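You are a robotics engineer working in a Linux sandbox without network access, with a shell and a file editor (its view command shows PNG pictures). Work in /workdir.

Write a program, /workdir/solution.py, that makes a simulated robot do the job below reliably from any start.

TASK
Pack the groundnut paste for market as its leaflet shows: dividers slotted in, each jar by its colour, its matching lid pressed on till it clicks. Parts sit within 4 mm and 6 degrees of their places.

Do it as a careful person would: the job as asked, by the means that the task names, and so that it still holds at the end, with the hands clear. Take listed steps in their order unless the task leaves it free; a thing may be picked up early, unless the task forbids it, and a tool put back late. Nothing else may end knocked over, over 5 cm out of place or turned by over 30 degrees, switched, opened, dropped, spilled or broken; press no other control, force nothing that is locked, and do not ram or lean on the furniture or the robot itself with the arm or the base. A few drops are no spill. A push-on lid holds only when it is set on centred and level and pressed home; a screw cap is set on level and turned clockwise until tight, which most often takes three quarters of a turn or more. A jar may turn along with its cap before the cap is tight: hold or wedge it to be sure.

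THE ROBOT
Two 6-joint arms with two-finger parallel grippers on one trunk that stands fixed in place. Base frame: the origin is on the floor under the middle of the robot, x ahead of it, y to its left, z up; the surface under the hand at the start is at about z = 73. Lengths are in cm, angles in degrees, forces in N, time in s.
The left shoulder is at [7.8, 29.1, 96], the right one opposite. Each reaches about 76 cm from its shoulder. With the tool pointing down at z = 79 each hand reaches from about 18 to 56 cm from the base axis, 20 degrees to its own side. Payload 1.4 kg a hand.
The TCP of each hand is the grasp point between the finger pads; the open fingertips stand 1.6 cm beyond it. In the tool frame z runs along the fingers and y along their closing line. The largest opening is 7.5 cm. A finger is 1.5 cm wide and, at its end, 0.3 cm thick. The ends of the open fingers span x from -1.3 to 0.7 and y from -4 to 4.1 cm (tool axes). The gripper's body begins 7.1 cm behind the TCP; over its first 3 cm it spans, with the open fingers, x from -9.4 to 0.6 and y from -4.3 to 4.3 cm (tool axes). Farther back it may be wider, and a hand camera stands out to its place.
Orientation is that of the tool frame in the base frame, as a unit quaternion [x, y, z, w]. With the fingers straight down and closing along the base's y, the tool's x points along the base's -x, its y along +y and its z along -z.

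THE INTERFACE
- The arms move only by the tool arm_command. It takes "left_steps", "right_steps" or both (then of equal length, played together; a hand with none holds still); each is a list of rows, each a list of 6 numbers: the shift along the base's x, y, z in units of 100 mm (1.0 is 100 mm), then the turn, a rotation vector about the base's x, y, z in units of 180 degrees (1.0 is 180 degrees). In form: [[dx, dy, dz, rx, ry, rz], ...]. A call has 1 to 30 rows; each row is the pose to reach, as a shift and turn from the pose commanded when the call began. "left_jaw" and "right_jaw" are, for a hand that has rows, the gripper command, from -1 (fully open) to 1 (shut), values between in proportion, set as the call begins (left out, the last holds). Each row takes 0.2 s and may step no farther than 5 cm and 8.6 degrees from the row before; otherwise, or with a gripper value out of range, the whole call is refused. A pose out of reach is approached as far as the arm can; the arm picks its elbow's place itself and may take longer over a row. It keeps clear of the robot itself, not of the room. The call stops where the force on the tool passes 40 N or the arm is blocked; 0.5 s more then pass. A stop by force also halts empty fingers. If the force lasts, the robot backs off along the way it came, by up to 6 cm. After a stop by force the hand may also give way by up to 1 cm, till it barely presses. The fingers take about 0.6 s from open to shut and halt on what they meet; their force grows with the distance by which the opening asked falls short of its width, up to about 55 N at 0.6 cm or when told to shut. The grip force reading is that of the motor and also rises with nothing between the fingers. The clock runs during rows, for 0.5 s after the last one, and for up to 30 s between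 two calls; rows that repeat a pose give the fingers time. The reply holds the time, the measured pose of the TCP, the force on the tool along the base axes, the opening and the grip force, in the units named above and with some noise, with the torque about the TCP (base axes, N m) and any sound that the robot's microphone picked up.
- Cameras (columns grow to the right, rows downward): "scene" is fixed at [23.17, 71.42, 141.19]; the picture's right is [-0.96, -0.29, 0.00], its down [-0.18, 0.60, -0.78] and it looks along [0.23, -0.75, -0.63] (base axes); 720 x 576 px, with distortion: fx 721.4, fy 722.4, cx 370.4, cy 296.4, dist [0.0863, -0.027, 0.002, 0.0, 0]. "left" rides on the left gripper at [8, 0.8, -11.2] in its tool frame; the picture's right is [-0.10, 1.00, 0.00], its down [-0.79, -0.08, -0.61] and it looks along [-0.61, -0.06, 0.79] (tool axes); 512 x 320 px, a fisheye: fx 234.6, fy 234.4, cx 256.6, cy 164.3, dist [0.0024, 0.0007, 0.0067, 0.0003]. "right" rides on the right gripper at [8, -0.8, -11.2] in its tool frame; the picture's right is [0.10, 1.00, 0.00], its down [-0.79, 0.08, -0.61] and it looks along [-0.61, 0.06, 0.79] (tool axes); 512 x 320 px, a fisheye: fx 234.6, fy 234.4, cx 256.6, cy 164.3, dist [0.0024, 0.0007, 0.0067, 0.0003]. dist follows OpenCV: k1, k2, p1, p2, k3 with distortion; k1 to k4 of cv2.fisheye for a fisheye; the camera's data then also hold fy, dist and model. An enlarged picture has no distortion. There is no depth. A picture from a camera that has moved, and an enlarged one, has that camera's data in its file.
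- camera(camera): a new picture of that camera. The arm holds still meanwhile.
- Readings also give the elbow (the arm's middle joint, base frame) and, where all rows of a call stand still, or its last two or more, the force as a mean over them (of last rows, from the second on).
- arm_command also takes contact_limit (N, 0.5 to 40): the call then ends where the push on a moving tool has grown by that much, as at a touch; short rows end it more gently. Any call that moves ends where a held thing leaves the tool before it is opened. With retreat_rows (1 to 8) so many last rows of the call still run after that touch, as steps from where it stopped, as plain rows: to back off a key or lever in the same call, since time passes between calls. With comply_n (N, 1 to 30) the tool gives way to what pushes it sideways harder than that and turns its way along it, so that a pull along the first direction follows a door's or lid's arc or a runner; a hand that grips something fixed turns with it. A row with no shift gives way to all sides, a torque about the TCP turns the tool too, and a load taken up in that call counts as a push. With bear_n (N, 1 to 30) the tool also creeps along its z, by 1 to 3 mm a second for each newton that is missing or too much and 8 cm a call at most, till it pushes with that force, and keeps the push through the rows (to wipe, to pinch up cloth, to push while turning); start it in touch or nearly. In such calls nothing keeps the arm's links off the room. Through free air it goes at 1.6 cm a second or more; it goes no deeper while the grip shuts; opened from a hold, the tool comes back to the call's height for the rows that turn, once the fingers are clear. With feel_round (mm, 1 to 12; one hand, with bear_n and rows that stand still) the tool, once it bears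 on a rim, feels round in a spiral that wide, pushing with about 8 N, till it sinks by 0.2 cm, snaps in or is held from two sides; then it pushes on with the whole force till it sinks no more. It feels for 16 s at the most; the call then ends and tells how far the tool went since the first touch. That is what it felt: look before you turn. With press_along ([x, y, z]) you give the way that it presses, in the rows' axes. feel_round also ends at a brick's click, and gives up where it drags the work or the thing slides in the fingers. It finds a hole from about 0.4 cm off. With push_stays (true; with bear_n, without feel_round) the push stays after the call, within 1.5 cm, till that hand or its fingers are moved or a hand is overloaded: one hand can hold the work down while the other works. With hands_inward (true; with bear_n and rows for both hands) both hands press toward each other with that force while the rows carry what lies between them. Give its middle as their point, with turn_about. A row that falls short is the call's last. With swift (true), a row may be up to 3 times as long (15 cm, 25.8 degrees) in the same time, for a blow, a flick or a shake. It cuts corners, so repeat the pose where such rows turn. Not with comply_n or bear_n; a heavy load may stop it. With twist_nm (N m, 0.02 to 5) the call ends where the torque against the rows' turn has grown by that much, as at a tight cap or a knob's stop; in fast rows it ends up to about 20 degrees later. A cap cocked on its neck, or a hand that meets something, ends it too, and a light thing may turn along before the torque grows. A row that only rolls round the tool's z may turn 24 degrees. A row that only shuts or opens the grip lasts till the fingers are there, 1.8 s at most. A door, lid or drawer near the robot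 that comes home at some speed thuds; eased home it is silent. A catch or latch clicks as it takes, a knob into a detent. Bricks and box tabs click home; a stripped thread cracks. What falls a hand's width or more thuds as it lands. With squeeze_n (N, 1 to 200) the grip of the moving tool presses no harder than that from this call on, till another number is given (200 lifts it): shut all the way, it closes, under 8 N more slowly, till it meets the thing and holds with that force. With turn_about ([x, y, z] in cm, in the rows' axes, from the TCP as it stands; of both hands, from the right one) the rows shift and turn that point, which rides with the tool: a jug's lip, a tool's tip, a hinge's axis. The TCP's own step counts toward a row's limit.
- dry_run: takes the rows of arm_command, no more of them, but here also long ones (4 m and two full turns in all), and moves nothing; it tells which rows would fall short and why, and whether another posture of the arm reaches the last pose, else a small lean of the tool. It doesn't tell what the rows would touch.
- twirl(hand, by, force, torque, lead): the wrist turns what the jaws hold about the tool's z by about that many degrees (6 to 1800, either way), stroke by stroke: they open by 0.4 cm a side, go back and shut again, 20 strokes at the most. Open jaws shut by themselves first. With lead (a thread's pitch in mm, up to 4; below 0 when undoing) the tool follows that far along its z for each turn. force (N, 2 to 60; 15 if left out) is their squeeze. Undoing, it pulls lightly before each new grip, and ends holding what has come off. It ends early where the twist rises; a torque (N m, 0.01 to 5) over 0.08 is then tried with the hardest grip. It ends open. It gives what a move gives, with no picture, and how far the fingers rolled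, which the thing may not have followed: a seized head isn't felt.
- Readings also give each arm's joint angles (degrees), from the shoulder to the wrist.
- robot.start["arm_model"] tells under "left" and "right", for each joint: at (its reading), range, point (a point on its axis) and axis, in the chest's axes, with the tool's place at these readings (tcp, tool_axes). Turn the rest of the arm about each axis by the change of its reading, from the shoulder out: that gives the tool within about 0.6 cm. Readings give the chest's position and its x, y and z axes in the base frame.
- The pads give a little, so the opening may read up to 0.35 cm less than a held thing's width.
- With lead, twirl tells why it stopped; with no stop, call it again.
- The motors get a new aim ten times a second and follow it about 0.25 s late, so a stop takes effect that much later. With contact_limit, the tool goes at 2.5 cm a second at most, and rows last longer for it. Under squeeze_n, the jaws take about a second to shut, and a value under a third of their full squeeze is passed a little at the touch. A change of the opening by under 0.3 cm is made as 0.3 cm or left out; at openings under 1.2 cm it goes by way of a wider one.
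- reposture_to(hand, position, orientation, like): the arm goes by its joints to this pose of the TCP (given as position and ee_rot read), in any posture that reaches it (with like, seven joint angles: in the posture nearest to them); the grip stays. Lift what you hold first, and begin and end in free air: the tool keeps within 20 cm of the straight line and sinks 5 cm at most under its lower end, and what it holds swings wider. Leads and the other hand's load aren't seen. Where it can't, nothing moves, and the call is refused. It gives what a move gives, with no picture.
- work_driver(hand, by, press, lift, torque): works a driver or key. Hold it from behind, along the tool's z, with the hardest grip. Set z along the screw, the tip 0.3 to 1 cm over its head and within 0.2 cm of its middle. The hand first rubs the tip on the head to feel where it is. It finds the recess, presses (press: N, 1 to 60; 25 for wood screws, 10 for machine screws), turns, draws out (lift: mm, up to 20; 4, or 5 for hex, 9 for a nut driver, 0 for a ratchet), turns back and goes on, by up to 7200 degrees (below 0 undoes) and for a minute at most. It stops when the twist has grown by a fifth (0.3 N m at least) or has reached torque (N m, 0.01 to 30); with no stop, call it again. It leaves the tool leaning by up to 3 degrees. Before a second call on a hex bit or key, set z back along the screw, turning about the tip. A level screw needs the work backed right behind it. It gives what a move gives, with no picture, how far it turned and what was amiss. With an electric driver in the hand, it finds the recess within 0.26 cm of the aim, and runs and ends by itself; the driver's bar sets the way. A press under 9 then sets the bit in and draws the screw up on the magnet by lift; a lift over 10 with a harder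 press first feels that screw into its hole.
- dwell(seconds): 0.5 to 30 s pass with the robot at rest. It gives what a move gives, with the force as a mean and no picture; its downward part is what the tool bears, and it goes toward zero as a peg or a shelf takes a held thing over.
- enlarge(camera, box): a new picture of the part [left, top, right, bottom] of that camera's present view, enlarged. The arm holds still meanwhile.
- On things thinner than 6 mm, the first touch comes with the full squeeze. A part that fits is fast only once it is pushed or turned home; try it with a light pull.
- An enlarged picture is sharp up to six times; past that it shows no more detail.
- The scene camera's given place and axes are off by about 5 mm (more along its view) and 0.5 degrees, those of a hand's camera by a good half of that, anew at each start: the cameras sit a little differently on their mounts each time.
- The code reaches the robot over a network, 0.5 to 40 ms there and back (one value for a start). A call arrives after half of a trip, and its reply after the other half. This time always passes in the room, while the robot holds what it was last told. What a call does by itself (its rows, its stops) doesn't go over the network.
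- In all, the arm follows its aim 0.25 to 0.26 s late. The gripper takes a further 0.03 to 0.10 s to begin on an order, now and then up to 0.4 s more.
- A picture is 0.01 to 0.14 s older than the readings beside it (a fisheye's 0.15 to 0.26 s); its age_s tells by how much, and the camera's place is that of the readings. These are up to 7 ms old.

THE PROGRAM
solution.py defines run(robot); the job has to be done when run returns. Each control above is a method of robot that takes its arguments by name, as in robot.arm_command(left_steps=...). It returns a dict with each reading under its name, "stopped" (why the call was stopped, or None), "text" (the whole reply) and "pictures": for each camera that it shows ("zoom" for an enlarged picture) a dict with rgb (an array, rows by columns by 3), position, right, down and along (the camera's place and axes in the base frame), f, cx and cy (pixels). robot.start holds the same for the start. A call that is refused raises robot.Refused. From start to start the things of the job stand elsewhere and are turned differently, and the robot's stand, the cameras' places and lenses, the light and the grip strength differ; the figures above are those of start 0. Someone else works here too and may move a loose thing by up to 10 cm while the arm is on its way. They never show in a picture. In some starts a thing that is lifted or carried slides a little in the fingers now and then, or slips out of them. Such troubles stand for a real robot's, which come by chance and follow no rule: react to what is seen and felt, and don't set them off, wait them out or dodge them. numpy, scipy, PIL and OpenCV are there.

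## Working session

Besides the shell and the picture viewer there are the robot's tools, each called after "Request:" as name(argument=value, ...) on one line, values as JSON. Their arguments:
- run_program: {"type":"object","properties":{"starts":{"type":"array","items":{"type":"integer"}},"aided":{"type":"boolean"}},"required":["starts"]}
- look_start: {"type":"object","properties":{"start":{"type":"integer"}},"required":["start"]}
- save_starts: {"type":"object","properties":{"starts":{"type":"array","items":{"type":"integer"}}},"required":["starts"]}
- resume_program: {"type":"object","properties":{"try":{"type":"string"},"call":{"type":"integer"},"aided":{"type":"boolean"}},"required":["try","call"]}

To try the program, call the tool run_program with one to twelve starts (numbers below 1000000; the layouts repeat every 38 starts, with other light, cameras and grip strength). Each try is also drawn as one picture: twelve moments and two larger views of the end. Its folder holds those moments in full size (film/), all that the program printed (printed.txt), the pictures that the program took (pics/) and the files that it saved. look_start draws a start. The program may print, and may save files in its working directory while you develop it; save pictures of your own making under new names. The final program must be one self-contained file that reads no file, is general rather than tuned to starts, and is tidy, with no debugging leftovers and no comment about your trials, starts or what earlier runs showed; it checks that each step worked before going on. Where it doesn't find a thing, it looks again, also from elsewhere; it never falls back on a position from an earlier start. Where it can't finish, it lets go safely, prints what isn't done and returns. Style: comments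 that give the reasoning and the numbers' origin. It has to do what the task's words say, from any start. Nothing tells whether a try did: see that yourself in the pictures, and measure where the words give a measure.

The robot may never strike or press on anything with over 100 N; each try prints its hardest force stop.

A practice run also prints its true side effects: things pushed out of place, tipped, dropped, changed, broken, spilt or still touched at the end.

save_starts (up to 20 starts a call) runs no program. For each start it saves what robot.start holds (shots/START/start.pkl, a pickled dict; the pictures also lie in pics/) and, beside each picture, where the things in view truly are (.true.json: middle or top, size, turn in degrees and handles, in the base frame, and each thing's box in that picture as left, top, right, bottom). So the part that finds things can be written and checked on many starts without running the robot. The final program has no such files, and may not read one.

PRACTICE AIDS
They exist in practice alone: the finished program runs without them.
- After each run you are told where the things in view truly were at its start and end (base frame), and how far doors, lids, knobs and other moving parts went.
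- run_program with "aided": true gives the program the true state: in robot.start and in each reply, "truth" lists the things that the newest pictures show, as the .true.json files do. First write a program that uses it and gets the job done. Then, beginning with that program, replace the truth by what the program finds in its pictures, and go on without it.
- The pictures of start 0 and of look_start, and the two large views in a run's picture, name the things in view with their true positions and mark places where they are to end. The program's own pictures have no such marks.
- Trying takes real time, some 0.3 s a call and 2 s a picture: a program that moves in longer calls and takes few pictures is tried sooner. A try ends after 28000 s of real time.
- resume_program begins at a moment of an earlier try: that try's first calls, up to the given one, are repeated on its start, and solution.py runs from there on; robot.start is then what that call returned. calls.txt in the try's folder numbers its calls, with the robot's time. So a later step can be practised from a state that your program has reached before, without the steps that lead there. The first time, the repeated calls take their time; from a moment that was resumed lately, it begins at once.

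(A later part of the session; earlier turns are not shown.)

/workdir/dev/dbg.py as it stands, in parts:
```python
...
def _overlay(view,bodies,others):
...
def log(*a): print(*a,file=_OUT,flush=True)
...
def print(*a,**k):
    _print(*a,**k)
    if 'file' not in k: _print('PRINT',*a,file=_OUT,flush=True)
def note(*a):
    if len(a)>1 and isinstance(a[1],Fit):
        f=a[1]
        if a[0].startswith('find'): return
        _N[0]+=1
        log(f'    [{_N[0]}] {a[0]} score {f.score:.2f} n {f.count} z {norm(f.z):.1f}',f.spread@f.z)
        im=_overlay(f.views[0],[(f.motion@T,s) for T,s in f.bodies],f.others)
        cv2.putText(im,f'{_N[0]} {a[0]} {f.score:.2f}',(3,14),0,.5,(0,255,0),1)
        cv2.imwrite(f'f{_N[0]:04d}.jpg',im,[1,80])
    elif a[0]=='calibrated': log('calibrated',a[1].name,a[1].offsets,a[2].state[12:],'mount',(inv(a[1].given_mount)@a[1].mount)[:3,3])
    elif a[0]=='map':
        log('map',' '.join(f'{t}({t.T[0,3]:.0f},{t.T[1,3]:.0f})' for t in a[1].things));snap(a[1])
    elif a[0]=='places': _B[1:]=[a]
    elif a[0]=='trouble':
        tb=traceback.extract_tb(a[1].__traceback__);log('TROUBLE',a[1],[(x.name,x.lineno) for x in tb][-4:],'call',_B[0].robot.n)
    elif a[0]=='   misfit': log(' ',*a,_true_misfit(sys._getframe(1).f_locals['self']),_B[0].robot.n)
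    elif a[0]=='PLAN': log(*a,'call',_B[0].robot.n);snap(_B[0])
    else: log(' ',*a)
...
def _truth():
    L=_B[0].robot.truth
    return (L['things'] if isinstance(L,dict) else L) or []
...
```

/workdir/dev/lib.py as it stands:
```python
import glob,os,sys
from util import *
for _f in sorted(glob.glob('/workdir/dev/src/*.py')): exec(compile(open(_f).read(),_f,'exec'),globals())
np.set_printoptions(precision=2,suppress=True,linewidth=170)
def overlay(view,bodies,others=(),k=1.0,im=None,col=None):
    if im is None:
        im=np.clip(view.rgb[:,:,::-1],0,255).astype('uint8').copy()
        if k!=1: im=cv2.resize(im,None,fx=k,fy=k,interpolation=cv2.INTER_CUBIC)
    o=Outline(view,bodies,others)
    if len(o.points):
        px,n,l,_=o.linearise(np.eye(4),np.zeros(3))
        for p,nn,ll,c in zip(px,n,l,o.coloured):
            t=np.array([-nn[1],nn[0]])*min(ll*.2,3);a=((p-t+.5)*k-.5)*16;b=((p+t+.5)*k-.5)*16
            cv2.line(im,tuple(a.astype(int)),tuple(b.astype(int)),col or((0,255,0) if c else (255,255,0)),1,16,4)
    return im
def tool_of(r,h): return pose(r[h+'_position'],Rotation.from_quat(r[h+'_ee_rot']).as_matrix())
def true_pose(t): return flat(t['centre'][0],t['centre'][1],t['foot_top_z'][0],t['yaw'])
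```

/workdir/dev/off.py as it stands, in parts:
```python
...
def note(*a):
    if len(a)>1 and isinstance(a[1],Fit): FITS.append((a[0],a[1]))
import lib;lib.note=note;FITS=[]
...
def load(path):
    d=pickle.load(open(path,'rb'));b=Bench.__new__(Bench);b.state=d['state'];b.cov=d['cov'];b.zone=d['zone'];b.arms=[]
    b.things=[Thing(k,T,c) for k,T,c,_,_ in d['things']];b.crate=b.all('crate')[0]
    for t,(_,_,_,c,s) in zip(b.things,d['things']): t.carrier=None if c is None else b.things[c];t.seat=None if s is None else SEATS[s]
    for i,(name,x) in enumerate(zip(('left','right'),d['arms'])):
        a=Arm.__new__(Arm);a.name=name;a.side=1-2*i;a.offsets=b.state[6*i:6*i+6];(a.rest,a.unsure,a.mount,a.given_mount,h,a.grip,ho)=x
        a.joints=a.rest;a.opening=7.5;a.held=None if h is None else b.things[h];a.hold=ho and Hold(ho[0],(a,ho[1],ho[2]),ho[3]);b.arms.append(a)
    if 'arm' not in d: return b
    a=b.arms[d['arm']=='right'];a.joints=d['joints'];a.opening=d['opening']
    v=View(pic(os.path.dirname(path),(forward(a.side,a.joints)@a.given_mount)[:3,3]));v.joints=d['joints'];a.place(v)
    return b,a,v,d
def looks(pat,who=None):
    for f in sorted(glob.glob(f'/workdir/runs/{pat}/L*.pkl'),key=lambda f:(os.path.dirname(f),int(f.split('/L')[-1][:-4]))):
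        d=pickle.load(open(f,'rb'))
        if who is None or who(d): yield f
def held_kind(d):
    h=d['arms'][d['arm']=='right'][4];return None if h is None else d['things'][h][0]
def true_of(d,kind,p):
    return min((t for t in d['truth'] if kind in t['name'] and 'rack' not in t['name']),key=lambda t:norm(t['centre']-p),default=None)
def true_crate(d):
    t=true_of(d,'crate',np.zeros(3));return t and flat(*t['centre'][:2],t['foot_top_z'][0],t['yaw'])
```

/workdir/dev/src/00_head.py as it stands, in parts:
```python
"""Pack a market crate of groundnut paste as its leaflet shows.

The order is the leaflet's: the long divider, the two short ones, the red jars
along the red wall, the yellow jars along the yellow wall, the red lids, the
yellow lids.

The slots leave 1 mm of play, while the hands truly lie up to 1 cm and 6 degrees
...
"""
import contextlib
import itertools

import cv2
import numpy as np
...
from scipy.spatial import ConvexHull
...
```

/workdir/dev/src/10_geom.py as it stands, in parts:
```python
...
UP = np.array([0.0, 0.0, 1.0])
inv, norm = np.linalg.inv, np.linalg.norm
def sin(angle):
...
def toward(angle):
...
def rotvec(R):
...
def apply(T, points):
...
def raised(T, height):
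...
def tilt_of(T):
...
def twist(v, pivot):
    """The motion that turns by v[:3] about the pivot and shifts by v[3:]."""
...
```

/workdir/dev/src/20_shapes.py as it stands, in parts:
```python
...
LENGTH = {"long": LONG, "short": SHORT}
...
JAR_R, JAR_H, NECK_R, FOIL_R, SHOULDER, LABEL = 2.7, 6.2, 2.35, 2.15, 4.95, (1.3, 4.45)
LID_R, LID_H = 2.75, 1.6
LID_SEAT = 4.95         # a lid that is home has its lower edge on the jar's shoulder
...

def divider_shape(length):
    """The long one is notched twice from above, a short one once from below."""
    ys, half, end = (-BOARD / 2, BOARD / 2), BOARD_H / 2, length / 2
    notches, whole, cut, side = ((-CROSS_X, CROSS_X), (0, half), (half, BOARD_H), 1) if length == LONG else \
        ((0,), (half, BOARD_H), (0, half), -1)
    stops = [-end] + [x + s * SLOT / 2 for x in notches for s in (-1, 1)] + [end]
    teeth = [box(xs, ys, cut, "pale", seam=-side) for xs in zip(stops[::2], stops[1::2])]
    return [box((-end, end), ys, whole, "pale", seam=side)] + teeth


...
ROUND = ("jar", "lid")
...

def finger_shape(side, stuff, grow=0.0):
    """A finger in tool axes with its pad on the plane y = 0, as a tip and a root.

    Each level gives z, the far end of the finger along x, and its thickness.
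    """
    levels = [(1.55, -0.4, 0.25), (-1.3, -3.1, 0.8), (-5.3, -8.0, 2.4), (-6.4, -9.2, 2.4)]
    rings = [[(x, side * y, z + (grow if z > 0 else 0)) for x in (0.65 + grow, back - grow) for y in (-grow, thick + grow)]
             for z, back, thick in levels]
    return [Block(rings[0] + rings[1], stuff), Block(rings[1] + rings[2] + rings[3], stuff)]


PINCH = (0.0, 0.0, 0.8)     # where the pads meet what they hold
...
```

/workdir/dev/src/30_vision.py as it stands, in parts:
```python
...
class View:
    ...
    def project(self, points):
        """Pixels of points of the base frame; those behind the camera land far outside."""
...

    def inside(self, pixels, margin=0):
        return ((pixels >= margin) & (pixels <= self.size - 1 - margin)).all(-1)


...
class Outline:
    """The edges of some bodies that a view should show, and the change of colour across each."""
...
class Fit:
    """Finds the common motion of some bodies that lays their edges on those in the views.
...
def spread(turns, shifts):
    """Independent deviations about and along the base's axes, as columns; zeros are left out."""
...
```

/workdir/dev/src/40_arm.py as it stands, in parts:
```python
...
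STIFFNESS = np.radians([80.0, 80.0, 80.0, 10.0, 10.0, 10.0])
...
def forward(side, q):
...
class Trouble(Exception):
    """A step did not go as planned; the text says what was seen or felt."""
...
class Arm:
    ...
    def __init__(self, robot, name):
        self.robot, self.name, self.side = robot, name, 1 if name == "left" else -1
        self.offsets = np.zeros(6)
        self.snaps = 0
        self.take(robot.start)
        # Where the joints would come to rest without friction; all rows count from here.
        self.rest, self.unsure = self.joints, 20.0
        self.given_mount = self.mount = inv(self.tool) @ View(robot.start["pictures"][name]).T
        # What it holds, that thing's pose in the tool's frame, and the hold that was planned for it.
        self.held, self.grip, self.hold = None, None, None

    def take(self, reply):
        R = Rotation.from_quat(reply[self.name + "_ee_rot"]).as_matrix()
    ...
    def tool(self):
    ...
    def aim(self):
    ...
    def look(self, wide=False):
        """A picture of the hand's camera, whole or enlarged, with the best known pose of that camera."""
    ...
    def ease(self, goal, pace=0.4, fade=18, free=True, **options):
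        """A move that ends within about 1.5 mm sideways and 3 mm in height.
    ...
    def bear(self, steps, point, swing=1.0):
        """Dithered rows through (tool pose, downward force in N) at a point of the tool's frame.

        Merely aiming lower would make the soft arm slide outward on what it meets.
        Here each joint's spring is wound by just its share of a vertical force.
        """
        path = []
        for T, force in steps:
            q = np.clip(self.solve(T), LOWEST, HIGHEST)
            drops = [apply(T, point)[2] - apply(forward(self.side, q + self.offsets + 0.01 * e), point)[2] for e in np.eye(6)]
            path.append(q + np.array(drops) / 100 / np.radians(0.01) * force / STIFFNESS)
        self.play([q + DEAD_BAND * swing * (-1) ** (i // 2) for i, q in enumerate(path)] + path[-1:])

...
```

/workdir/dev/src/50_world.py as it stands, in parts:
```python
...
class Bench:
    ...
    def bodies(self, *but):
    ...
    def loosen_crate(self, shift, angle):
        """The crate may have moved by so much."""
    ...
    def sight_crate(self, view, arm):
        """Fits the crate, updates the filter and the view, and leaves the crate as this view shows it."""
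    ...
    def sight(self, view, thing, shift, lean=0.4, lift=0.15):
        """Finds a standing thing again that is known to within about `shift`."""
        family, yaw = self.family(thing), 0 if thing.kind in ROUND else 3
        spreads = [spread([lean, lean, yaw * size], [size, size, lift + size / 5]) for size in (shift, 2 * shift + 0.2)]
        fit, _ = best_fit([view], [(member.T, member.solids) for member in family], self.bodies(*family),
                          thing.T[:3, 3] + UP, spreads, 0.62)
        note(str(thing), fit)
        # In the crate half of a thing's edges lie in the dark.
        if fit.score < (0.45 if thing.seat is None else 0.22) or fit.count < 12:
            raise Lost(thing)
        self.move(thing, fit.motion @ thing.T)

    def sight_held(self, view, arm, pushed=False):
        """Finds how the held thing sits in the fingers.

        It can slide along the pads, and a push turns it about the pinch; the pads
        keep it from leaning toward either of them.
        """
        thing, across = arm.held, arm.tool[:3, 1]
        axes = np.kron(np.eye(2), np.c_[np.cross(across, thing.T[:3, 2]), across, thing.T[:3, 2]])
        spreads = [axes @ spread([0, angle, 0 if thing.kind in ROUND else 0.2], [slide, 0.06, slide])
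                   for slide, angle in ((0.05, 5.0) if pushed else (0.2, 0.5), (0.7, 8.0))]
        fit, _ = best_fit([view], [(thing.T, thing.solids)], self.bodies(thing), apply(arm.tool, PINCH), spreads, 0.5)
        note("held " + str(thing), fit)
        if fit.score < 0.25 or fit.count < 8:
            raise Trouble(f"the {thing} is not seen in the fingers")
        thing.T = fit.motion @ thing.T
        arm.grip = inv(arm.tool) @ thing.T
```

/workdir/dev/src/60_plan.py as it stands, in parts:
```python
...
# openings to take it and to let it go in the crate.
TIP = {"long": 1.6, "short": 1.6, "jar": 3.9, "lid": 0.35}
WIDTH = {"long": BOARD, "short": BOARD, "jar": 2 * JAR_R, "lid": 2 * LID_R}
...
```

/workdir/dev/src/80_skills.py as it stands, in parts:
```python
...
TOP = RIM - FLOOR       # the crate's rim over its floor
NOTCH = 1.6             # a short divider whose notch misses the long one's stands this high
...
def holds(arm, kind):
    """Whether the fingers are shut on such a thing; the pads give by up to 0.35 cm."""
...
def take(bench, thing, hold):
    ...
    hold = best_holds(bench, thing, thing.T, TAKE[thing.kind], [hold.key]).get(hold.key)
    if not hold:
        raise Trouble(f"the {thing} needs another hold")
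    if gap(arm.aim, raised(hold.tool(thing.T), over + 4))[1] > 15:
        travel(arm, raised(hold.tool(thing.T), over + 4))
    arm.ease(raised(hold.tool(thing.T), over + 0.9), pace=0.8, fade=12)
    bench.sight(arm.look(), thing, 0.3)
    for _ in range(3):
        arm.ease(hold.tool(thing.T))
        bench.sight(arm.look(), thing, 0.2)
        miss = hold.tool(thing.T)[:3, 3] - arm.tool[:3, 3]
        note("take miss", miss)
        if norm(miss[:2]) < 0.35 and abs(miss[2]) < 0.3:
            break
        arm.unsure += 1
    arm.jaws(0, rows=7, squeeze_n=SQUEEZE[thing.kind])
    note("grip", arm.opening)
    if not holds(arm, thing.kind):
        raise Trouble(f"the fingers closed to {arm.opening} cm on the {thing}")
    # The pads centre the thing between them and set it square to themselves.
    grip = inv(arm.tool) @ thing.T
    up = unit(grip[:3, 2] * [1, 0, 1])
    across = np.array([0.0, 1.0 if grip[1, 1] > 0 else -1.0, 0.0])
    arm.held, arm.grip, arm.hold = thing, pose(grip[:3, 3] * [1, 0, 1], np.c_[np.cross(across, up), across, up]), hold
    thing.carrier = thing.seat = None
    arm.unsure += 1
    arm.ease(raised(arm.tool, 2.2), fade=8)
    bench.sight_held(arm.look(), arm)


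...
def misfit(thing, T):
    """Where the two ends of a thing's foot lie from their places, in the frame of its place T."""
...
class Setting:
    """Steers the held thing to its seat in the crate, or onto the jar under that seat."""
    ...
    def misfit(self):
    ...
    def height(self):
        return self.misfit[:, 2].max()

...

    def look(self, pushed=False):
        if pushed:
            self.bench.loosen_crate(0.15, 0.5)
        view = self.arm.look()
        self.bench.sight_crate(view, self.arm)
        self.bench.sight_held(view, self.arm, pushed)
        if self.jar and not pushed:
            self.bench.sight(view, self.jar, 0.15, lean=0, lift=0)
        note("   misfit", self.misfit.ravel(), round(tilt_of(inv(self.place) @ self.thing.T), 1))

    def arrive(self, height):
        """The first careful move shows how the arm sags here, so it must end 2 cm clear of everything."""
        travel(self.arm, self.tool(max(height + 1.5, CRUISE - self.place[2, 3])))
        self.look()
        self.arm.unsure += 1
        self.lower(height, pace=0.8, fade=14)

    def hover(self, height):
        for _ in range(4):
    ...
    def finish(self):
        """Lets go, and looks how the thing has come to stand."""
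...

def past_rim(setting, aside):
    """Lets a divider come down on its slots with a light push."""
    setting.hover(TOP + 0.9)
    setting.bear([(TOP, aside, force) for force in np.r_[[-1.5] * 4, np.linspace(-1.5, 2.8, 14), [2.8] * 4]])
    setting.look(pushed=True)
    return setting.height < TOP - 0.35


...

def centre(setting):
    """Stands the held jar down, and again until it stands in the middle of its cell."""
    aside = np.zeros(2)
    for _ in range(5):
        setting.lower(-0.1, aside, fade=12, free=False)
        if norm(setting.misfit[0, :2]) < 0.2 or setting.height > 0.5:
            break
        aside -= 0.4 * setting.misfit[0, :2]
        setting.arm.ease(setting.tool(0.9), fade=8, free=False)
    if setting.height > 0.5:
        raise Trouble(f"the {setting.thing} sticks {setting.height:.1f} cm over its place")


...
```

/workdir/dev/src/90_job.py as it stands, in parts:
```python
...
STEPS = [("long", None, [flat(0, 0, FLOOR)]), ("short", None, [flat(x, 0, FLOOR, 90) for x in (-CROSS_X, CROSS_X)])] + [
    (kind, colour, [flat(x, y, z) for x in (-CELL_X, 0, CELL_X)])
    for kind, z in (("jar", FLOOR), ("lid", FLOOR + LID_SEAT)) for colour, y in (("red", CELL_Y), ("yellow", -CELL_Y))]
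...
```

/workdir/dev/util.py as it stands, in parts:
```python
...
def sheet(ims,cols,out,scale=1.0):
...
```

```bash
cd /workdir/dev; python3 - <<'E'
def sub(f,a,b,n=1):
    s=open(f).read();assert s.count(a)>=1,(f,a);open(f,'w').write(s.replace(a,b,n))
sub('src/20_shapes.py','LID_R, LID_H = 2.75, 1.6','LID_R, LID_H = 2.7, 1.6')
sub('src/00_head.py','import contextlib\n','import contextlib\nimport copy\n')
sub('src/30_vision.py','''    def inside(self, pixels, margin=0):''','''    def carried(self, tool, bodies):
        """This view in the frame of the tool that took it, with the bodies that then stood round."""
        view = copy.copy(self)
        view.T, view.hand = inv(tool) @ self.T, [(inv(tool) @ T, solids) for T, solids in self.hand + bodies]
        return view

    def inside(self, pixels, margin=0):''')
s=open('src/50_world.py').read()
i=s.index('    def sight_held(')
s=s[:i]+'''    def sight_held(self, view, arm):
        """Finds how the held thing sits in the fingers.

        It can slide along the pads and turn about the pinch; the pads keep it from
        leaning toward either of them. A divider is seen edge on, and edges behind
        it can pass for its ends, so a big change has to show before three backgrounds.
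        """
        thing = arm.held
        arm.views = arm.views[0 if thing.kind in ROUND else -2:] * (thing.kind not in ROUND) + [view.carried(arm.tool, self.bodies(thing))]
        across, up = np.array([0.0, 1.0, 0.0]), arm.grip[:3, 2]
        axes = np.kron(np.eye(2), np.c_[np.cross(across, up), across, up])
        fits = []
        for slide, angle in ((0.08, 1.0), (0.5, 5.0))[:2 if thing.kind in ROUND or len(arm.views) == 3 else 1]:
            columns = axes @ spread([0, angle, 0 if thing.kind in ROUND else 0.2], [slide, 0.06, slide])
            fits.append(Fit(arm.views, [(arm.grip, thing.solids)], [], np.array(PINCH), columns))
        fit = fits[-1] if fits[-1].score > fits[0].score + 0.04 else fits[0]
        note("held " + str(thing), fit, fits)
        arm.grip = fit.motion @ arm.grip
        thing.T = arm.tool @ arm.grip
'''
open('src/50_world.py','w').write(s)
s=open('off.py').read().replace("FITS.append((a[0],a[1]))","FITS.append(a)").replace("a.opening=7.5;","a.opening=7.5;a.views=[];")
open('off.py','w').write(s)
E
cat > e2.py <<'E'
from off import *
import sys
from multiprocessing import Pool
# groups of three successive free looks of a held board
G=[]
for run in sorted(glob.glob('/workdir/runs/'+sys.argv[1])):
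    g=[]
    for f in looks(os.path.basename(run)):
        d=pickle.load(open(f,'rb'))
        if held_kind(d) in LENGTH and d['who'][0]=='look' and d['who'][1]=='arrive': g=[f]
        elif g and d['who'][0]=='look' and not d['pushed']:
            g.append(f)
            if len(g)==3: G.append(g);g=[]
G=[g for i,g in enumerate(G) if sum(os.path.dirname(h[0])==os.path.dirname(g[0]) for h in G[:i])<3]
def job(g):
    rng=np.random.default_rng(1);V=[];g0=None
    for f in g:
        b,a,v,d=load(f);b.sight_crate(v,a);V.append(v.carried(a.tool,b.bodies(a.held)))
        if g0 is None: g0=a.grip.copy()
    th=a.held;t=true_of(d,th.kind,apply(th.T,1.8*UP));o=f"{f.split('/')[3][9:]:>3} {th.kind[0]} t{a.hold.tilt} dz{np.diff(t['foot_top_z'])[0]-3.6:.1f}"
    for k in range(4):
        s=np.zeros(6) if k==0 else np.r_[0,rng.normal()*4,0,rng.normal()*.4,0,rng.normal()*.4]
        a.grip=twist(s,np.array(PINCH))@g0;a.views=V[:2];b.sight_held(v,a);sc=[x.score for x in FITS[-1][2]]
        e=apply(inv(b.crate.T)@th.T,1.8*UP)-apply(inv(true_crate(d)),t['centre']);e=b.crate.T[:3,:3]@e;y=a.tool[:3,1]
        m=twist(np.zeros(6),np.zeros(3));p=rotvec(a.grip[:3,:3]@g0[:3,:3].T)[1]
        o+=f" | {sc[0]:.2f} {sc[1]:.2f} x{e@np.cross(y,UP):5.2f} z{e[2]:5.2f} p{p:4.1f}"+('*' if abs(e@np.cross(y,UP))>.2 or abs(e[2])>.3 or abs(p)>1.5 else ' ')
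    return o.replace('0.','.')
with Pool(2) as p: print('\n'.join(p.map(job,G)))
E
time python3 e2.py '025_*'
```

```text
  0 l t26 dz.2 | .64 .60 x .17 z-.06 p-.2  | .59 .60 x .08 z-.20 p 1.3  | .42 .60 x .18 z .03 p-.7  | .60 .60 x .18 z-.13 p-.1 
  0 s t19 dz.1 | .66 .66 x .01 z .02 p-.1  | .53 .66 x .05 z-.14 p 1.2  | .41 .63 x .06 z .06 p-1.9* | .55 .65 x .06 z-.05 p-.2 
  0 s t12 dz.2 | .71 .70 x .10 z-.04 p-.1  | .57 .70 x .12 z-.07 p-.1  | .47 .69 x .09 z .09 p-2.4* | .57 .71 x .11 z-.04 p-.3 
  1 l t12 dz-.0 | .51 .52 x-.13 z .03 p .5  | .49 .51 x-.19 z-.11 p 2.4* | .34 .52 x-.15 z .03 p 1.1  | .46 .52 x-.16 z .01 p 1.4 
  1 s t12 dz.1 | .67 .66 x .01 z .07 p-.1  | .60 .66 x-.01 z .10 p .0  | .52 .67 x-.03 z .20 p-.9  | .59 .66 x-.02 z .15 p-.6 
  2 l t37 dz.1 | .43 .26 x .05 z .10 p .1  | .40 .27 x-.03 z-.12 p 1.9* | .26 .33 x .74 z .55 p-2.6* | .42 .34 x .06 z-.06 p .8 
  2 l t37 dz.1 | .44 .44 x-.00 z .05 p .1  | .41 .21 x-.08 z-.17 p 1.9* | .26 .35 x .79 z .41 p-1.9* | .42 .34 x-.00 z-.10 p .8 
  2 l t37 dz.1 | .47 .37 x-.01 z .11 p .1  | .45 .36 x-.09 z-.11 p 1.8* | .22 .47 x-.03 z .12 p .1  | .45 .47 x-.02 z-.04 p .8 
 21 l t19 dz-.0 | .66 .66 x-.01 z-.04 p .2  | .64 .66 x .01 z-.16 p 1.0  | .46 .66 x-.01 z-.05 p .2  | .63 .66 x .00 z-.11 p .2 
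 21 s t12 dz-.0 | .54 .56 x .04 z .06 p-.1  | .44 .52 x .03 z .04 p .7  | .41 .57 x .01 z .18 p-.9  | .42 .56 x .03 z .11 p-.6 
 21 s t12 dz3.6 | .56 .51 x-.01 z .99 p-.7* | .54 .52 x-.13 z .66 p 2.0* | .48 .54 x .01 z 1.25 p-2.9* | .42 .51 x .26 z 1.32 p 1.7*
  3 l t12 dz.1 | .68 .64 x-.03 z .02 p-.3  | .55 .68 x-.00 z .08 p-1.3  | .55 .63 x .04 z .26 p-3.0* | .56 .67 x .02 z .17 p-2.1*
  3 s t12 dz.3 | .64 .65 x-.09 z .11 p-.0  | .62 .67 x-.12 z .19 p-.5  | .51 .66 x-.15 z .35 p-2.2* | .65 .65 x-.27 z .02 p-2.0*
  3 s t12 dz.0 | .63 .63 x-.00 z .10 p-.2  | .54 .63 x-.02 z .16 p-.5  | .54 .64 x-.04 z .34 p-3.8* | .52 .66 x-.03 z .20 p-.8 
  5 l t12 dz.1 | .66 .66 x-.03 z-.05 p-.1  | .60 .66 x-.03 z-.10 p-.0  | .57 .66 x-.16 z .19 p-1.4  | .61 .66 x-.17 z .20 p-1.2 
  5 s t12 dz.1 | .61 .61 x .05 z-.02 p-.2  | .46 .61 x .04 z-.01 p-.3  | .43 .62 x .01 z .09 p-.7  | .48 .61 x .03 z .04 p-.5 
  5 s t12 dz-.0 | .79 .78 x-.04 z .01 p .2  | .70 .79 x-.04 z-.02 p .6  | .54 .79 x-.07 z .24 p-3.3* | .69 .78 x-.05 z .19 p-2.9*
real	0m28.967s
user	0m53.369s
sys	0m1.027s
```

```bash
cd /workdir/dev; sed -i "s/^with Pool(2) as p: print/if __name__=='__main__':\n  with Pool(2) as p: print/" e2.py; cat > e3.py <<'E'
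import sys;sys.argv[1:]=['025_*']
from e2 import *
ims=[]
for g in G:
    b,a,v,d=load(g[2]);b.sight_held(v,a);th=a.held
    im=np.clip(v.rgb[:,:,::-1]*1.3,0,255).astype('uint8');im=cv2.resize(im,None,fx=3,fy=3,interpolation=cv2.INTER_CUBIC)
    L=LENGTH[th.kind]/2;s=1 if (inv(a.tool)@th.T)[0,0]<0 else -1
    P=v.project(apply(th.T,[(s*L,y,3.6) for y in(-.3,.3)]));c=P.mean(0)
    for p in P: cv2.circle(im,tuple(((p+.5)*3).astype(int)),2,(0,255,0),-1)
    x=int(c[0]*3);im=im[250*3:440*3,x-50:x+50].copy();cv2.putText(im,g[0].split('/')[3][9:]+th.kind[0]+a.name[0]+str(a.hold.tilt),(0,14),0,.5,(0,255,0));ims.append(im)
sheet(ims,17,'v/a.png')
E
python3 e3.py
```

```text
(no output)
```

View /workdir/dev/v/a.png

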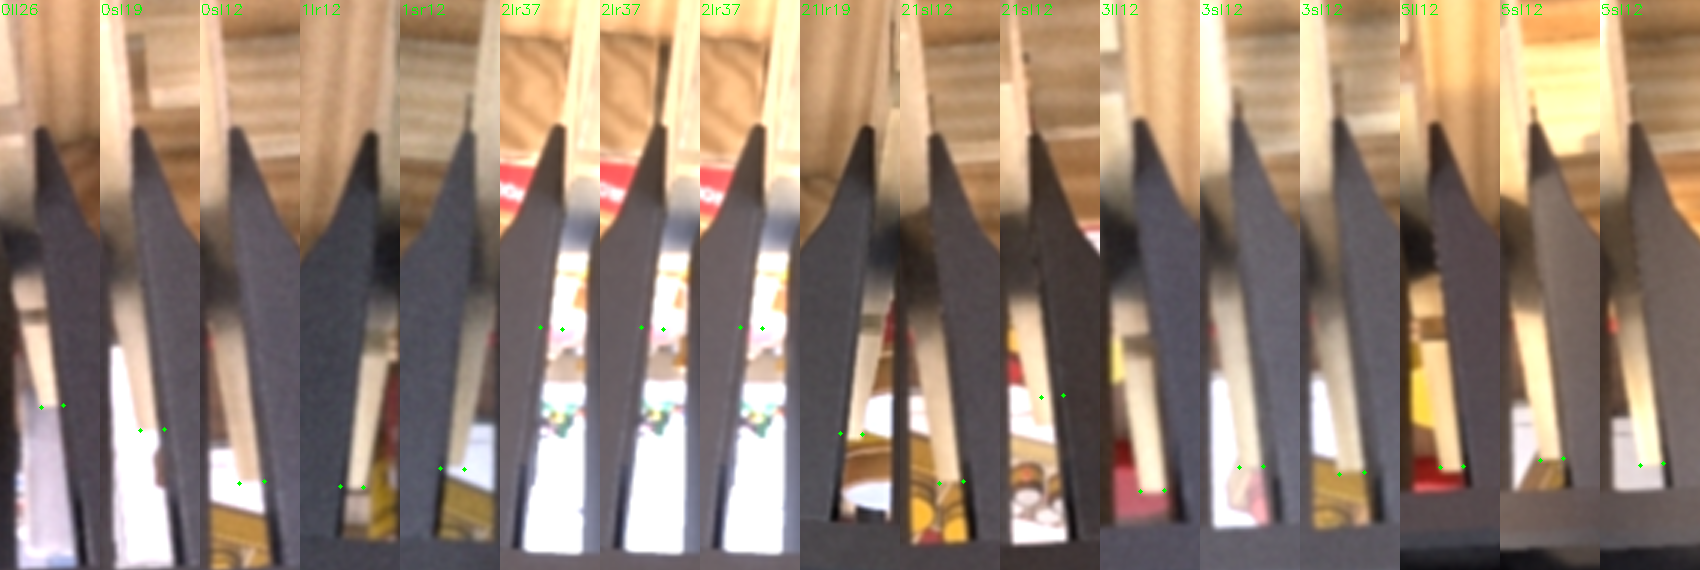

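```bash
cd /workdir/dev; python3 - <<'E'
def sub(f,a,b,n=1):
    s=open(f).read();assert s.count(a)>=1,(f,a);open(f,'w').write(s.replace(a,b,n))
sub('src/20_shapes.py','''    Each level gives z, the far end of the finger along x, and its thickness.
    """
    levels = [(1.55, -0.4, 0.25), (-1.3, -3.1, 0.8), (-5.3, -8.0, 2.4), (-6.4, -9.2, 2.4)]
    rings = [[(x, side * y, z + (grow if z > 0 else 0)) for x in (0.65 + grow, back - grow) for y in (-grow, thick + grow)]
             for z, back, thick in levels]''','''    Each level gives z, the far end of the finger along x, and its thickness. A mask
    is grown all round, except for the gap through which a divider's far end shows.
    """
    levels = [(1.55, -0.4, 0.25, -1), (-1.3, -3.1, 0.8, 0), (-5.3, -8.0, 2.4, GAP), (-6.4, -9.2, 2.4, GAP)]
    rings = [[(x, side * y, z + (grow if z > 0 else 0)) for x in (0.65 + grow, back - grow) for y in (inner * grow, thick + grow)]
             for z, back, thick, inner in levels]''')
sub('src/20_shapes.py','def finger_shape','GAP = float(__import__("os").environ.get("GAP", 2))\ndef finger_shape')
E
cat >> e2.py <<'E'
E
python3 - <<'E'
s=open('/workdir/dev/e2.py').read()
s=s.replace("def job(g):","""MODE=os.environ.get('MODE','')
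if MODE:
    _oi=Outline.__init__
    def oi(self,view,bodies,others):
        _oi(self,view,bodies,others)
        if bodies[0][1][0].stuff=='pale':
            self.coloured=self.coloured&False
            if MODE!='c': self.sign=self.sign*0
            self.held=True
    Outline.__init__=oi
    _m=Outline.match
    def m(self,jump):
        if not getattr(self,'held',0) or MODE=='c': return _m(self,jump)
        return np.clip(norm(jump,axis=-1)/float(MODE),0,1)*.4
    Outline.match=m
def job(g):""")
s=s.replace("print('\\n'.join(p.map(job,G)))","R=p.map(job,G)\n  print('\\n'.join(R) if len(sys.argv)>2 else '',sum(r.count('*') for r in R),[i for i,r in enumerate(R) if '*' in r])")
open('/workdir/dev/e2.py','w').write(s)
E
for m in "" c 0.3 0.15; do echo mode $m; MODE=$m python3 e2.py '025_*'; done; GAP=3 MODE=0.3 python3 e2.py '025_*' v
```

```text
mode
 14 [4, 5, 6, 7, 9, 10, 12, 13, 14]
mode c
 10 [1, 5, 6, 7, 10, 12]
mode 0.3
 10 [1, 5, 6, 7, 10, 12]
mode 0.15
 8 [3, 7, 8, 10, 12]
  0 l t26 dz.2 | .70 .70 x .16 z-.04 p-.2  | .62 .70 x .17 z-.05 p-.3  | .46 .70 x .17 z-.05 p-.3  | .66 .70 x .19 z-.09 p-.5 
  0 s t19 dz.1 | .73 .74 x .01 z .03 p-.3  | .59 .74 x .04 z-.00 p-.5  | .54 .73 x .05 z-.02 p-.6  | .64 .74 x .05 z-.01 p-.5 
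  0 s t12 dz.2 | .76 .77 x .11 z-.04 p-.1  | .62 .77 x .11 z-.05 p-.2  | .52 .77 x .12 z-.06 p-.3  | .65 .77 x .12 z-.06 p-.2 
  1 l t12 dz-.0 | .58 .60 x-.00 z .01 p .0  | .53 .60 x-.12 z .11 p .3  | .40 .60 x-.12 z .11 p .3  | .52 .60 x-.12 z .11 p .3 
  1 s t12 dz.1 | .73 .73 x .01 z .05 p .2  | .64 .73 x-.02 z .10 p .7  | .57 .73 x .03 z .01 p-.0  | .65 .73 x .02 z .02 p .1 
  2 l t37 dz.1 | .46 .39 x .04 z .07 p .3  | .40 .33 x-.04 z-.14 p 2.1* | .34 .45 x-.00 z .10 p .4  | .45 .45 x .08 z .00 p-.1 
  2 l t37 dz.1 | .47 .35 x-.02 z .02 p .3  | .41 .23 x-.10 z-.19 p 2.1* | .34 .46 x-.05 z .03 p .4  | .45 .38 x-.00 z-.02 p .4 
  2 l t37 dz.1 | .48 .39 x-.02 z .08 p .3  | .44 .25 x-.10 z-.14 p 2.1* | .25 .48 x-.04 z .08 p .4  | .46 .48 x-.01 z .04 p .4 
 21 l t19 dz-.0 | .69 .66 x-.01 z .02 p-.0  | .61 .67 x-.01 z .04 p-.0  | .55 .66 x-.01 z .04 p-.0  | .54 .66 x-.01 z .04 p-.0 
 21 s t12 dz-.0 | .65 .66 x .05 z .04 p .0  | .51 .65 x .07 z .00 p-.1  | .50 .67 x-.02 z .25 p-1.2  | .59 .64 x-.00 z .21 p-1.0 
 21 s t12 dz3.6 | .58 .65 x-.32 z 1.35 p 4.2* | .59 .67 x-.30 z 1.12 p 6.2* | .53 .65 x .22 z 1.52 p-.0* | .45 .65 x-.32 z 1.36 p 4.1*
  3 l t12 dz.1 | .75 .73 x-.03 z .03 p-.5  | .58 .74 x-.02 z .03 p-.7  | .57 .72 x-.01 z .02 p-.9  | .67 .72 x-.02 z .02 p-.8 
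  3 s t12 dz.3 | .66 .67 x-.09 z .11 p .0  | .60 .67 x-.14 z .28 p-1.2  | .59 .67 x-.16 z .35 p-1.6* | .62 .67 x-.15 z .31 p-1.4*
  3 s t12 dz.0 | .70 .70 x .00 z .06 p .2  | .56 .70 x .04 z .01 p-.1  | .62 .70 x .05 z-.00 p-.2  | .62 .70 x .05 z-.00 p-.2 
  5 l t12 dz.1 | .72 .71 x-.03 z .00 p-.3  | .63 .71 x-.03 z .01 p-.4  | .66 .72 x-.04 z .01 p-.5  | .67 .72 x-.04 z .01 p-.5 
  5 s t12 dz.1 | .66 .66 x .05 z-.02 p-.2  | .51 .66 x .05 z-.02 p-.2  | .50 .66 x .03 z .04 p-.5  | .55 .66 x .04 z-.00 p-.4 
  5 s t12 dz-.0 | .81 .81 x-.04 z .01 p .1  | .74 .81 x-.06 z .02 p .4  | .58 .80 x-.04 z .07 p-1.2  | .74 .81 x-.06 z .05 p .2  9 [5, 6, 7, 10, 12]
```

```bash
cd /workdir/dev; python3 - <<'E'
def sub(f,a,b,n=1):
    s=open(f).read();assert s.count(a)>=1,(f,a);open(f,'w').write(s.replace(a,b,n))
sub('src/20_shapes.py','GAP = float(__import__("os").environ.get("GAP", 2))\n','')
sub('src/20_shapes.py','2.4, GAP), (-6.4, -9.2, 2.4, GAP)]','2.4, 2.7), (-6.4, -9.2, 2.4, 2.7)]')
E
cat > e0.py <<'E'
from off import *
b,a,v,d=load('/workdir/runs/025_start1/L132.pkl');b.sight_crate(v,a)
class R:
    def arm_command(s,**o): print(np.array(o['right_steps'])*[10,10,10,180,180,180]);raise SystemExit
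a.robot=R();print(a.rest,a.joints)
s=Setting(b,a.hold,STEPS[1][2][0]);s.bear([(0,(0,0),p) for p in np.linspace(1.5,.3,4)])
E
python3 e0.py; tail -4 ../runs/025_start1/calls.txt; tail -5 ../runs/025_start1/log.txt | cut -c1-200
```

```text
[ 26.86  76.85  31.87  72.38   3.07 -26.97] [ 27.08  75.3   30.72  71.99   2.73 -27.16]
[[ -18.19   17.26   13.02   59.95   51.91  -19.77]
 [ -16.65   -2.18   -4.84  -55.31   52.05   55.97]
 [ -21.66   -8.39  -35.55  -33.02  -51.78  -10.79]
 [ -50.75  -14.79   -2.05  -52.15  113.3    -2.97]
 [ -54.9   -26.32  -18.04  -79.76   44.03   -6.42]
 [ -24.42  -29.23  -18.33   40.4  -104.64    4.9 ]
 [ -31.24  -44.2    18.67 -169.21   26.14   39.  ]
 [ -48.84  -42.16   -1.34 -103.75    5.63  -82.25]
 [ -34.3   -31.28   16.47  135.42  -24.13   51.55]
 [ -19.81  -19.17   36.9    93.74   77.43  -86.35]
 [ -49.63  -30.09    8.16   85.12   22.97  150.59]
 [ -37.69  -40.7    23.36   67.18  111.48  107.74]
 [ -39.51  -10.95   19.16   20.04   59.81 -133.18]
 [ -57.21  -24.38   -3.52   61.35   -2.28  117.3 ]
 [ -19.29  -25.8    14.16   96.39  -68.67 -126.81]
 [ -27.78  -18.78    3.28   46.33   25.14 -169.04]
 [ -52.57   -9.17   -0.47  100.08   16.16   70.86]
 [ -25.8    15.76   22.5    86.35   87.76  -88.88]
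 [ -23.14   -4.21   23.71  -75.93  -59.35  103.45]
 [ -23.78   -7.26   30.73 -108.11  -45.92   80.85]
 [ -25.06    0.72   34.88 -138.36  -63.95   73.23]
 [ -25.5    12.54   28.04  108.23   84.65  -81.15]
 [ -27.87   17.61   11.18   43.27   90.33 -108.04]
 [ -35.84   10.31   -5.02  -33.77   77.64 -143.67]
 [ -47.37   -3.21   -7.51   92.05  -24.01  120.12]
 [ -53.05   -9.94    3.69   99.51   28.49   50.11]
 [ -46.51   -7.38   13.05   84.26   58.43  -26.32]
 [ -34.4    -7.49   10.25   62.15   61.47 -101.64]
 [ -27.91  -17.88    4.16   47.99   29.78 -165.17]
 [ -27.66  -30.2     7.06  -44.96   27.26  147.73]]
134 269.9 s arm_command
135 270.6 s arm_command
136 270.6 s camera
137 273.8 s arm_command
    [53] held short divider score 0.85 n 21 z 0.5 [-0.03 -1.3  -0.02 -0.01 -0.03 -0.  ]
     misfit [ 0.09 -0.01  0.04  0.08  0.    0.69] 2.8 TRUE [-0.06 -0.    0.1 ] tilt 2 dz 0.4 EST [-0.   -0.01  0.36] 132
PRINT Not finished: row 1 steps farther than a row can; nothing moved.
JUDGE 0 
END calls 138 clock 273.8 real 374 cpu 61
```

```bash
cd /workdir/dev; python3 - <<'E'
def sub(f,a,b,n=1):
    s=open(f).read();assert s.count(a)>=1,(f,a);open(f,'w').write(s.replace(a,b,n))
sub('src/40_arm.py','''            drops = [apply(T, point)[2] - apply(forward(self.side, q + self.offsets + 0.01 * e), point)[2] for e in np.eye(6)]
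            path.append(q + np.array(drops) / 100 / np.radians(0.01) * force / STIFFNESS)''','''            z = [apply(forward(self.side, q + self.offsets + 0.01 * e), point)[2] / 100 for e in np.eye(7, 6)]
            path.append(q + np.subtract(z[6], z[:6]) / np.radians(0.01) * force / STIFFNESS)''')
sub('src/40_arm.py','''        self.held, self.grip, self.hold = None, None, None
''','''        self.held, self.grip, self.hold = None, None, None
        self.views = []     # the latest pictures of a held divider, in the tool's frame
''')
sub('src/20_shapes.py','def divider_shape(length):','def divider_shape(length, stuff="pale"):')
sub('src/20_shapes.py','cut, "pale", seam','cut, stuff, seam');sub('src/20_shapes.py','whole, "pale", seam','whole, stuff, seam')
s=open('src/50_world.py').read()
i=s.index('        thing = arm.held\n        arm.views');j=s.index('        fit = fits[-1] if')
s=s[:i]+'''        thing, across, up = arm.held, np.array([0.0, 1.0, 0.0]), arm.grip[:3, 2]
        if thing.kind in ROUND:
            views, solids, swing = [view.carried(arm.tool, self.bodies(thing))], thing.solids, 0
        else:
            # It may be lighter or darker than what lies behind it, so its colour is left open.
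            views = arm.views = arm.views[-2:] + [view.carried(arm.tool, [])]
            solids, swing = divider_shape(LENGTH[thing.kind], "table"), 0.2
        axes = np.kron(np.eye(2), np.c_[np.cross(across, up), across, up])
        fits = [Fit(views, [(arm.grip, solids)], [], np.array(PINCH), axes @ spread([0, angle, swing], [slide, 0.06, slide]))
                for slide, angle in ((0.08, 1.0), (0.5, 5.0))[:2 if thing.kind in ROUND or len(views) == 3 else 1]]
'''+s[j:]
s=s.replace('''        # In the crate half of a thing's edges lie in the dark.
        if fit.score < (0.45 if thing.seat is None else 0.22) or fit.count < 12:''','''        # A jar's brown edges hardly show on the table, and in the crate half of them lie in the dark.
        if fit.score < (0.2 if thing.seat is not None else 0.3 if thing.kind == "jar" else 0.45) or fit.count < 12:''')
open('src/50_world.py','w').write(s)
sub('src/60_plan.py','"lid": 0.35}','"lid": 0.45}')
sub('src/80_skills.py','''        arm.ease(hold.tool(thing.T))
        bench.sight(arm.look(), thing, 0.2)''','''        arm.ease(hold.tool(thing.T), free=False)
        bench.sight(arm.look(), thing, 0.2)''')
sub('src/80_skills.py','''        if norm(miss[:2]) < 0.35 and abs(miss[2]) < 0.3:
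            break
        arm.unsure += 1
''','''        if norm(miss[:2]) < 0.35 and abs(miss[2]) < 0.35:
            break
        arm.unsure += 0.5
        arm.ease(raised(hold.tool(thing.T), 1.2), fade=12)
    else:
        arm.ease(hold.tool(thing.T), free=False)
''')
sub('src/80_skills.py','''    thing.carrier = thing.seat = None
''','''    thing.carrier, thing.seat, arm.views = None, None, []
''')
s=open('src/80_skills.py').read()
i=s.index('    def look(self, pushed');j=s.index('    def arrive')
s=s[:i]+'''    def look(self, pushed=False):
        arm = self.arm
        if pushed:
            self.bench.loosen_crate(0.15, 0.5)
        view = arm.look()
        if not holds(arm, self.thing.kind):
            raise Trouble(f"the {self.thing} has left the fingers")
        self.bench.sight_crate(view, arm)
        # The slots' edges would pass for a divider's ends, and turning it by a wrong fit would jam it.
        if pushed and self.thing.kind not in ROUND:
            arm.views = []
        else:
            self.bench.sight_held(view, arm)
        if self.jar and not pushed:
            self.bench.sight(view, self.jar, 0.15, lean=0, lift=0)
        note("   misfit", self.misfit.ravel(), round(tilt_of(inv(self.place) @ self.thing.T), 1))

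'''+s[j:]
s=s.replace("return self.misfit[:, 2].max()","return self.misfit[:, 2].mean()")
i=s.index('def past_rim(');j=s.index('def centre(')
s=s[:i]+'''MODE = [0]
def past_rim(setting):
    """Lets a divider come down on its slots with a light push."""
    setting.hover(TOP + 0.9)
    t = np.r_[np.linspace(0, 1, 20), [1] * 4]
    if MODE[0] == 0:
        setting.bear([(TOP, (0, 0), force) for force in np.r_[[-1.5] * 4, np.linspace(-1.5, 2.8, 14), [2.8] * 4]])
    elif MODE[0] == 1:
        setting.bear([(TOP + 0.7 - 1.7 * x, (0, 0), 0) for x in t])
    else:
        setting.bear([(TOP + 0.7 - 1.2 * x, 0.15 * min(1, 2 * x) * toward(600 * i / 24)[:2], max(0, 3 * x - 1.5)) for i, x in enumerate(t)])
    setting.look(pushed=True)
    return setting.height < TOP - 0.5


def past_notch(setting):
    """Halfway down the notches have to meet; if they don't, the divider is stirred in its slots."""
    for radius in (0, 0.3, 0.5):
        heights = np.linspace(max(setting.height, NOTCH + 0.4), NOTCH - 1.0, 24)
        setting.bear([(height, radius * sin(180 * i / 23) * toward(30 * i)[:2], 0) for i, height in enumerate(heights)])
        setting.look(pushed=True)
        if setting.height < NOTCH - 0.5:
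            return True
    return False


def draw_out(setting):
    """Lifts a divider off or out of its slots. A jammed one would lift the crate, so it has to follow freely."""
    for height in np.arange(setting.height, TOP + 0.3, 1.2) + 1.2:
        setting.arm.ease(setting.tool(height), pace=0.2, fade=4, free=False)
        if setting.arm.aim[2, 3] - setting.arm.tool[2, 3] > 0.9:
            raise Trouble(f"the {setting.thing} is jammed")


def slot_in(setting):
    """A divider has 1 mm of play, about as much as the arm's scatter, so it may take some tries.

    Sliding it about on the rim would only drag the light crate along, so after a miss it is lifted.
    """
    setting.arrive(TOP + 2.5)
    for attempt in range(20):
        if past_rim(setting) and (setting.thing.kind == "long" or past_notch(setting)):
            break
        draw_out(setting)
        # After some misses it is looked at afresh, in case it has slid in the fingers.
        if attempt % 4 == 3:
            setting.arrive(TOP + 2.5)
    else:
        raise Trouble(f"the {setting.thing} does not enter its slots")
    for force in (0.5, 4.0):
        heights = np.r_[np.linspace(setting.height, -0.1, 12), [-0.1] * 6]
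        setting.bear([(height, (0, 0), push) for height, push in zip(heights, np.linspace(0, force, 18))])
        setting.look(pushed=True)
        if setting.height < 0.35:
            break
    else:
        raise Trouble(f"the {setting.thing} sticks {setting.height:.1f} cm over the floor")
    setting.bear([(0, (0, 0), push) for push in np.linspace(force, 0.3, 4)])
    setting.finish()


'''+s[j:]
open('src/80_skills.py','w').write(s)
s=open('dbg.py').read()
s=s.replace("im=_overlay(f.views[0],","im=_overlay(f.views[-1],")
open('dbg.py','w').write(s)
E
cat > x_ab.py <<'E'

_slot=slot_in
def slot_in(setting):
    setting.arrive(TOP+2.5)
    for i in range(12):
        MODE[0]=i%3;c0=setting.bench.crate.T.copy();t0=_truth_crate()
        ok=past_rim(setting);h=setting.height;c1=setting.bench.crate.T.copy();t1=_truth_crate()
        out=np.cross(setting.arm.tool[:3,1],UP)
        draw_out(setting)
        log('AB',setting.thing.kind,MODE[0],int(ok),round(h,2),round((t1-t0)@out,2),round(norm(t1-t0),2))
    MODE[0]=1
    _slot(setting)
def _truth_crate(): return np.array([t['centre'] for t in _truth() if 'crate' in t['name']][0])
del STEPS[2:]
E
./mk.sh dbg.py x_ab.py
```

```text
(no output)
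```

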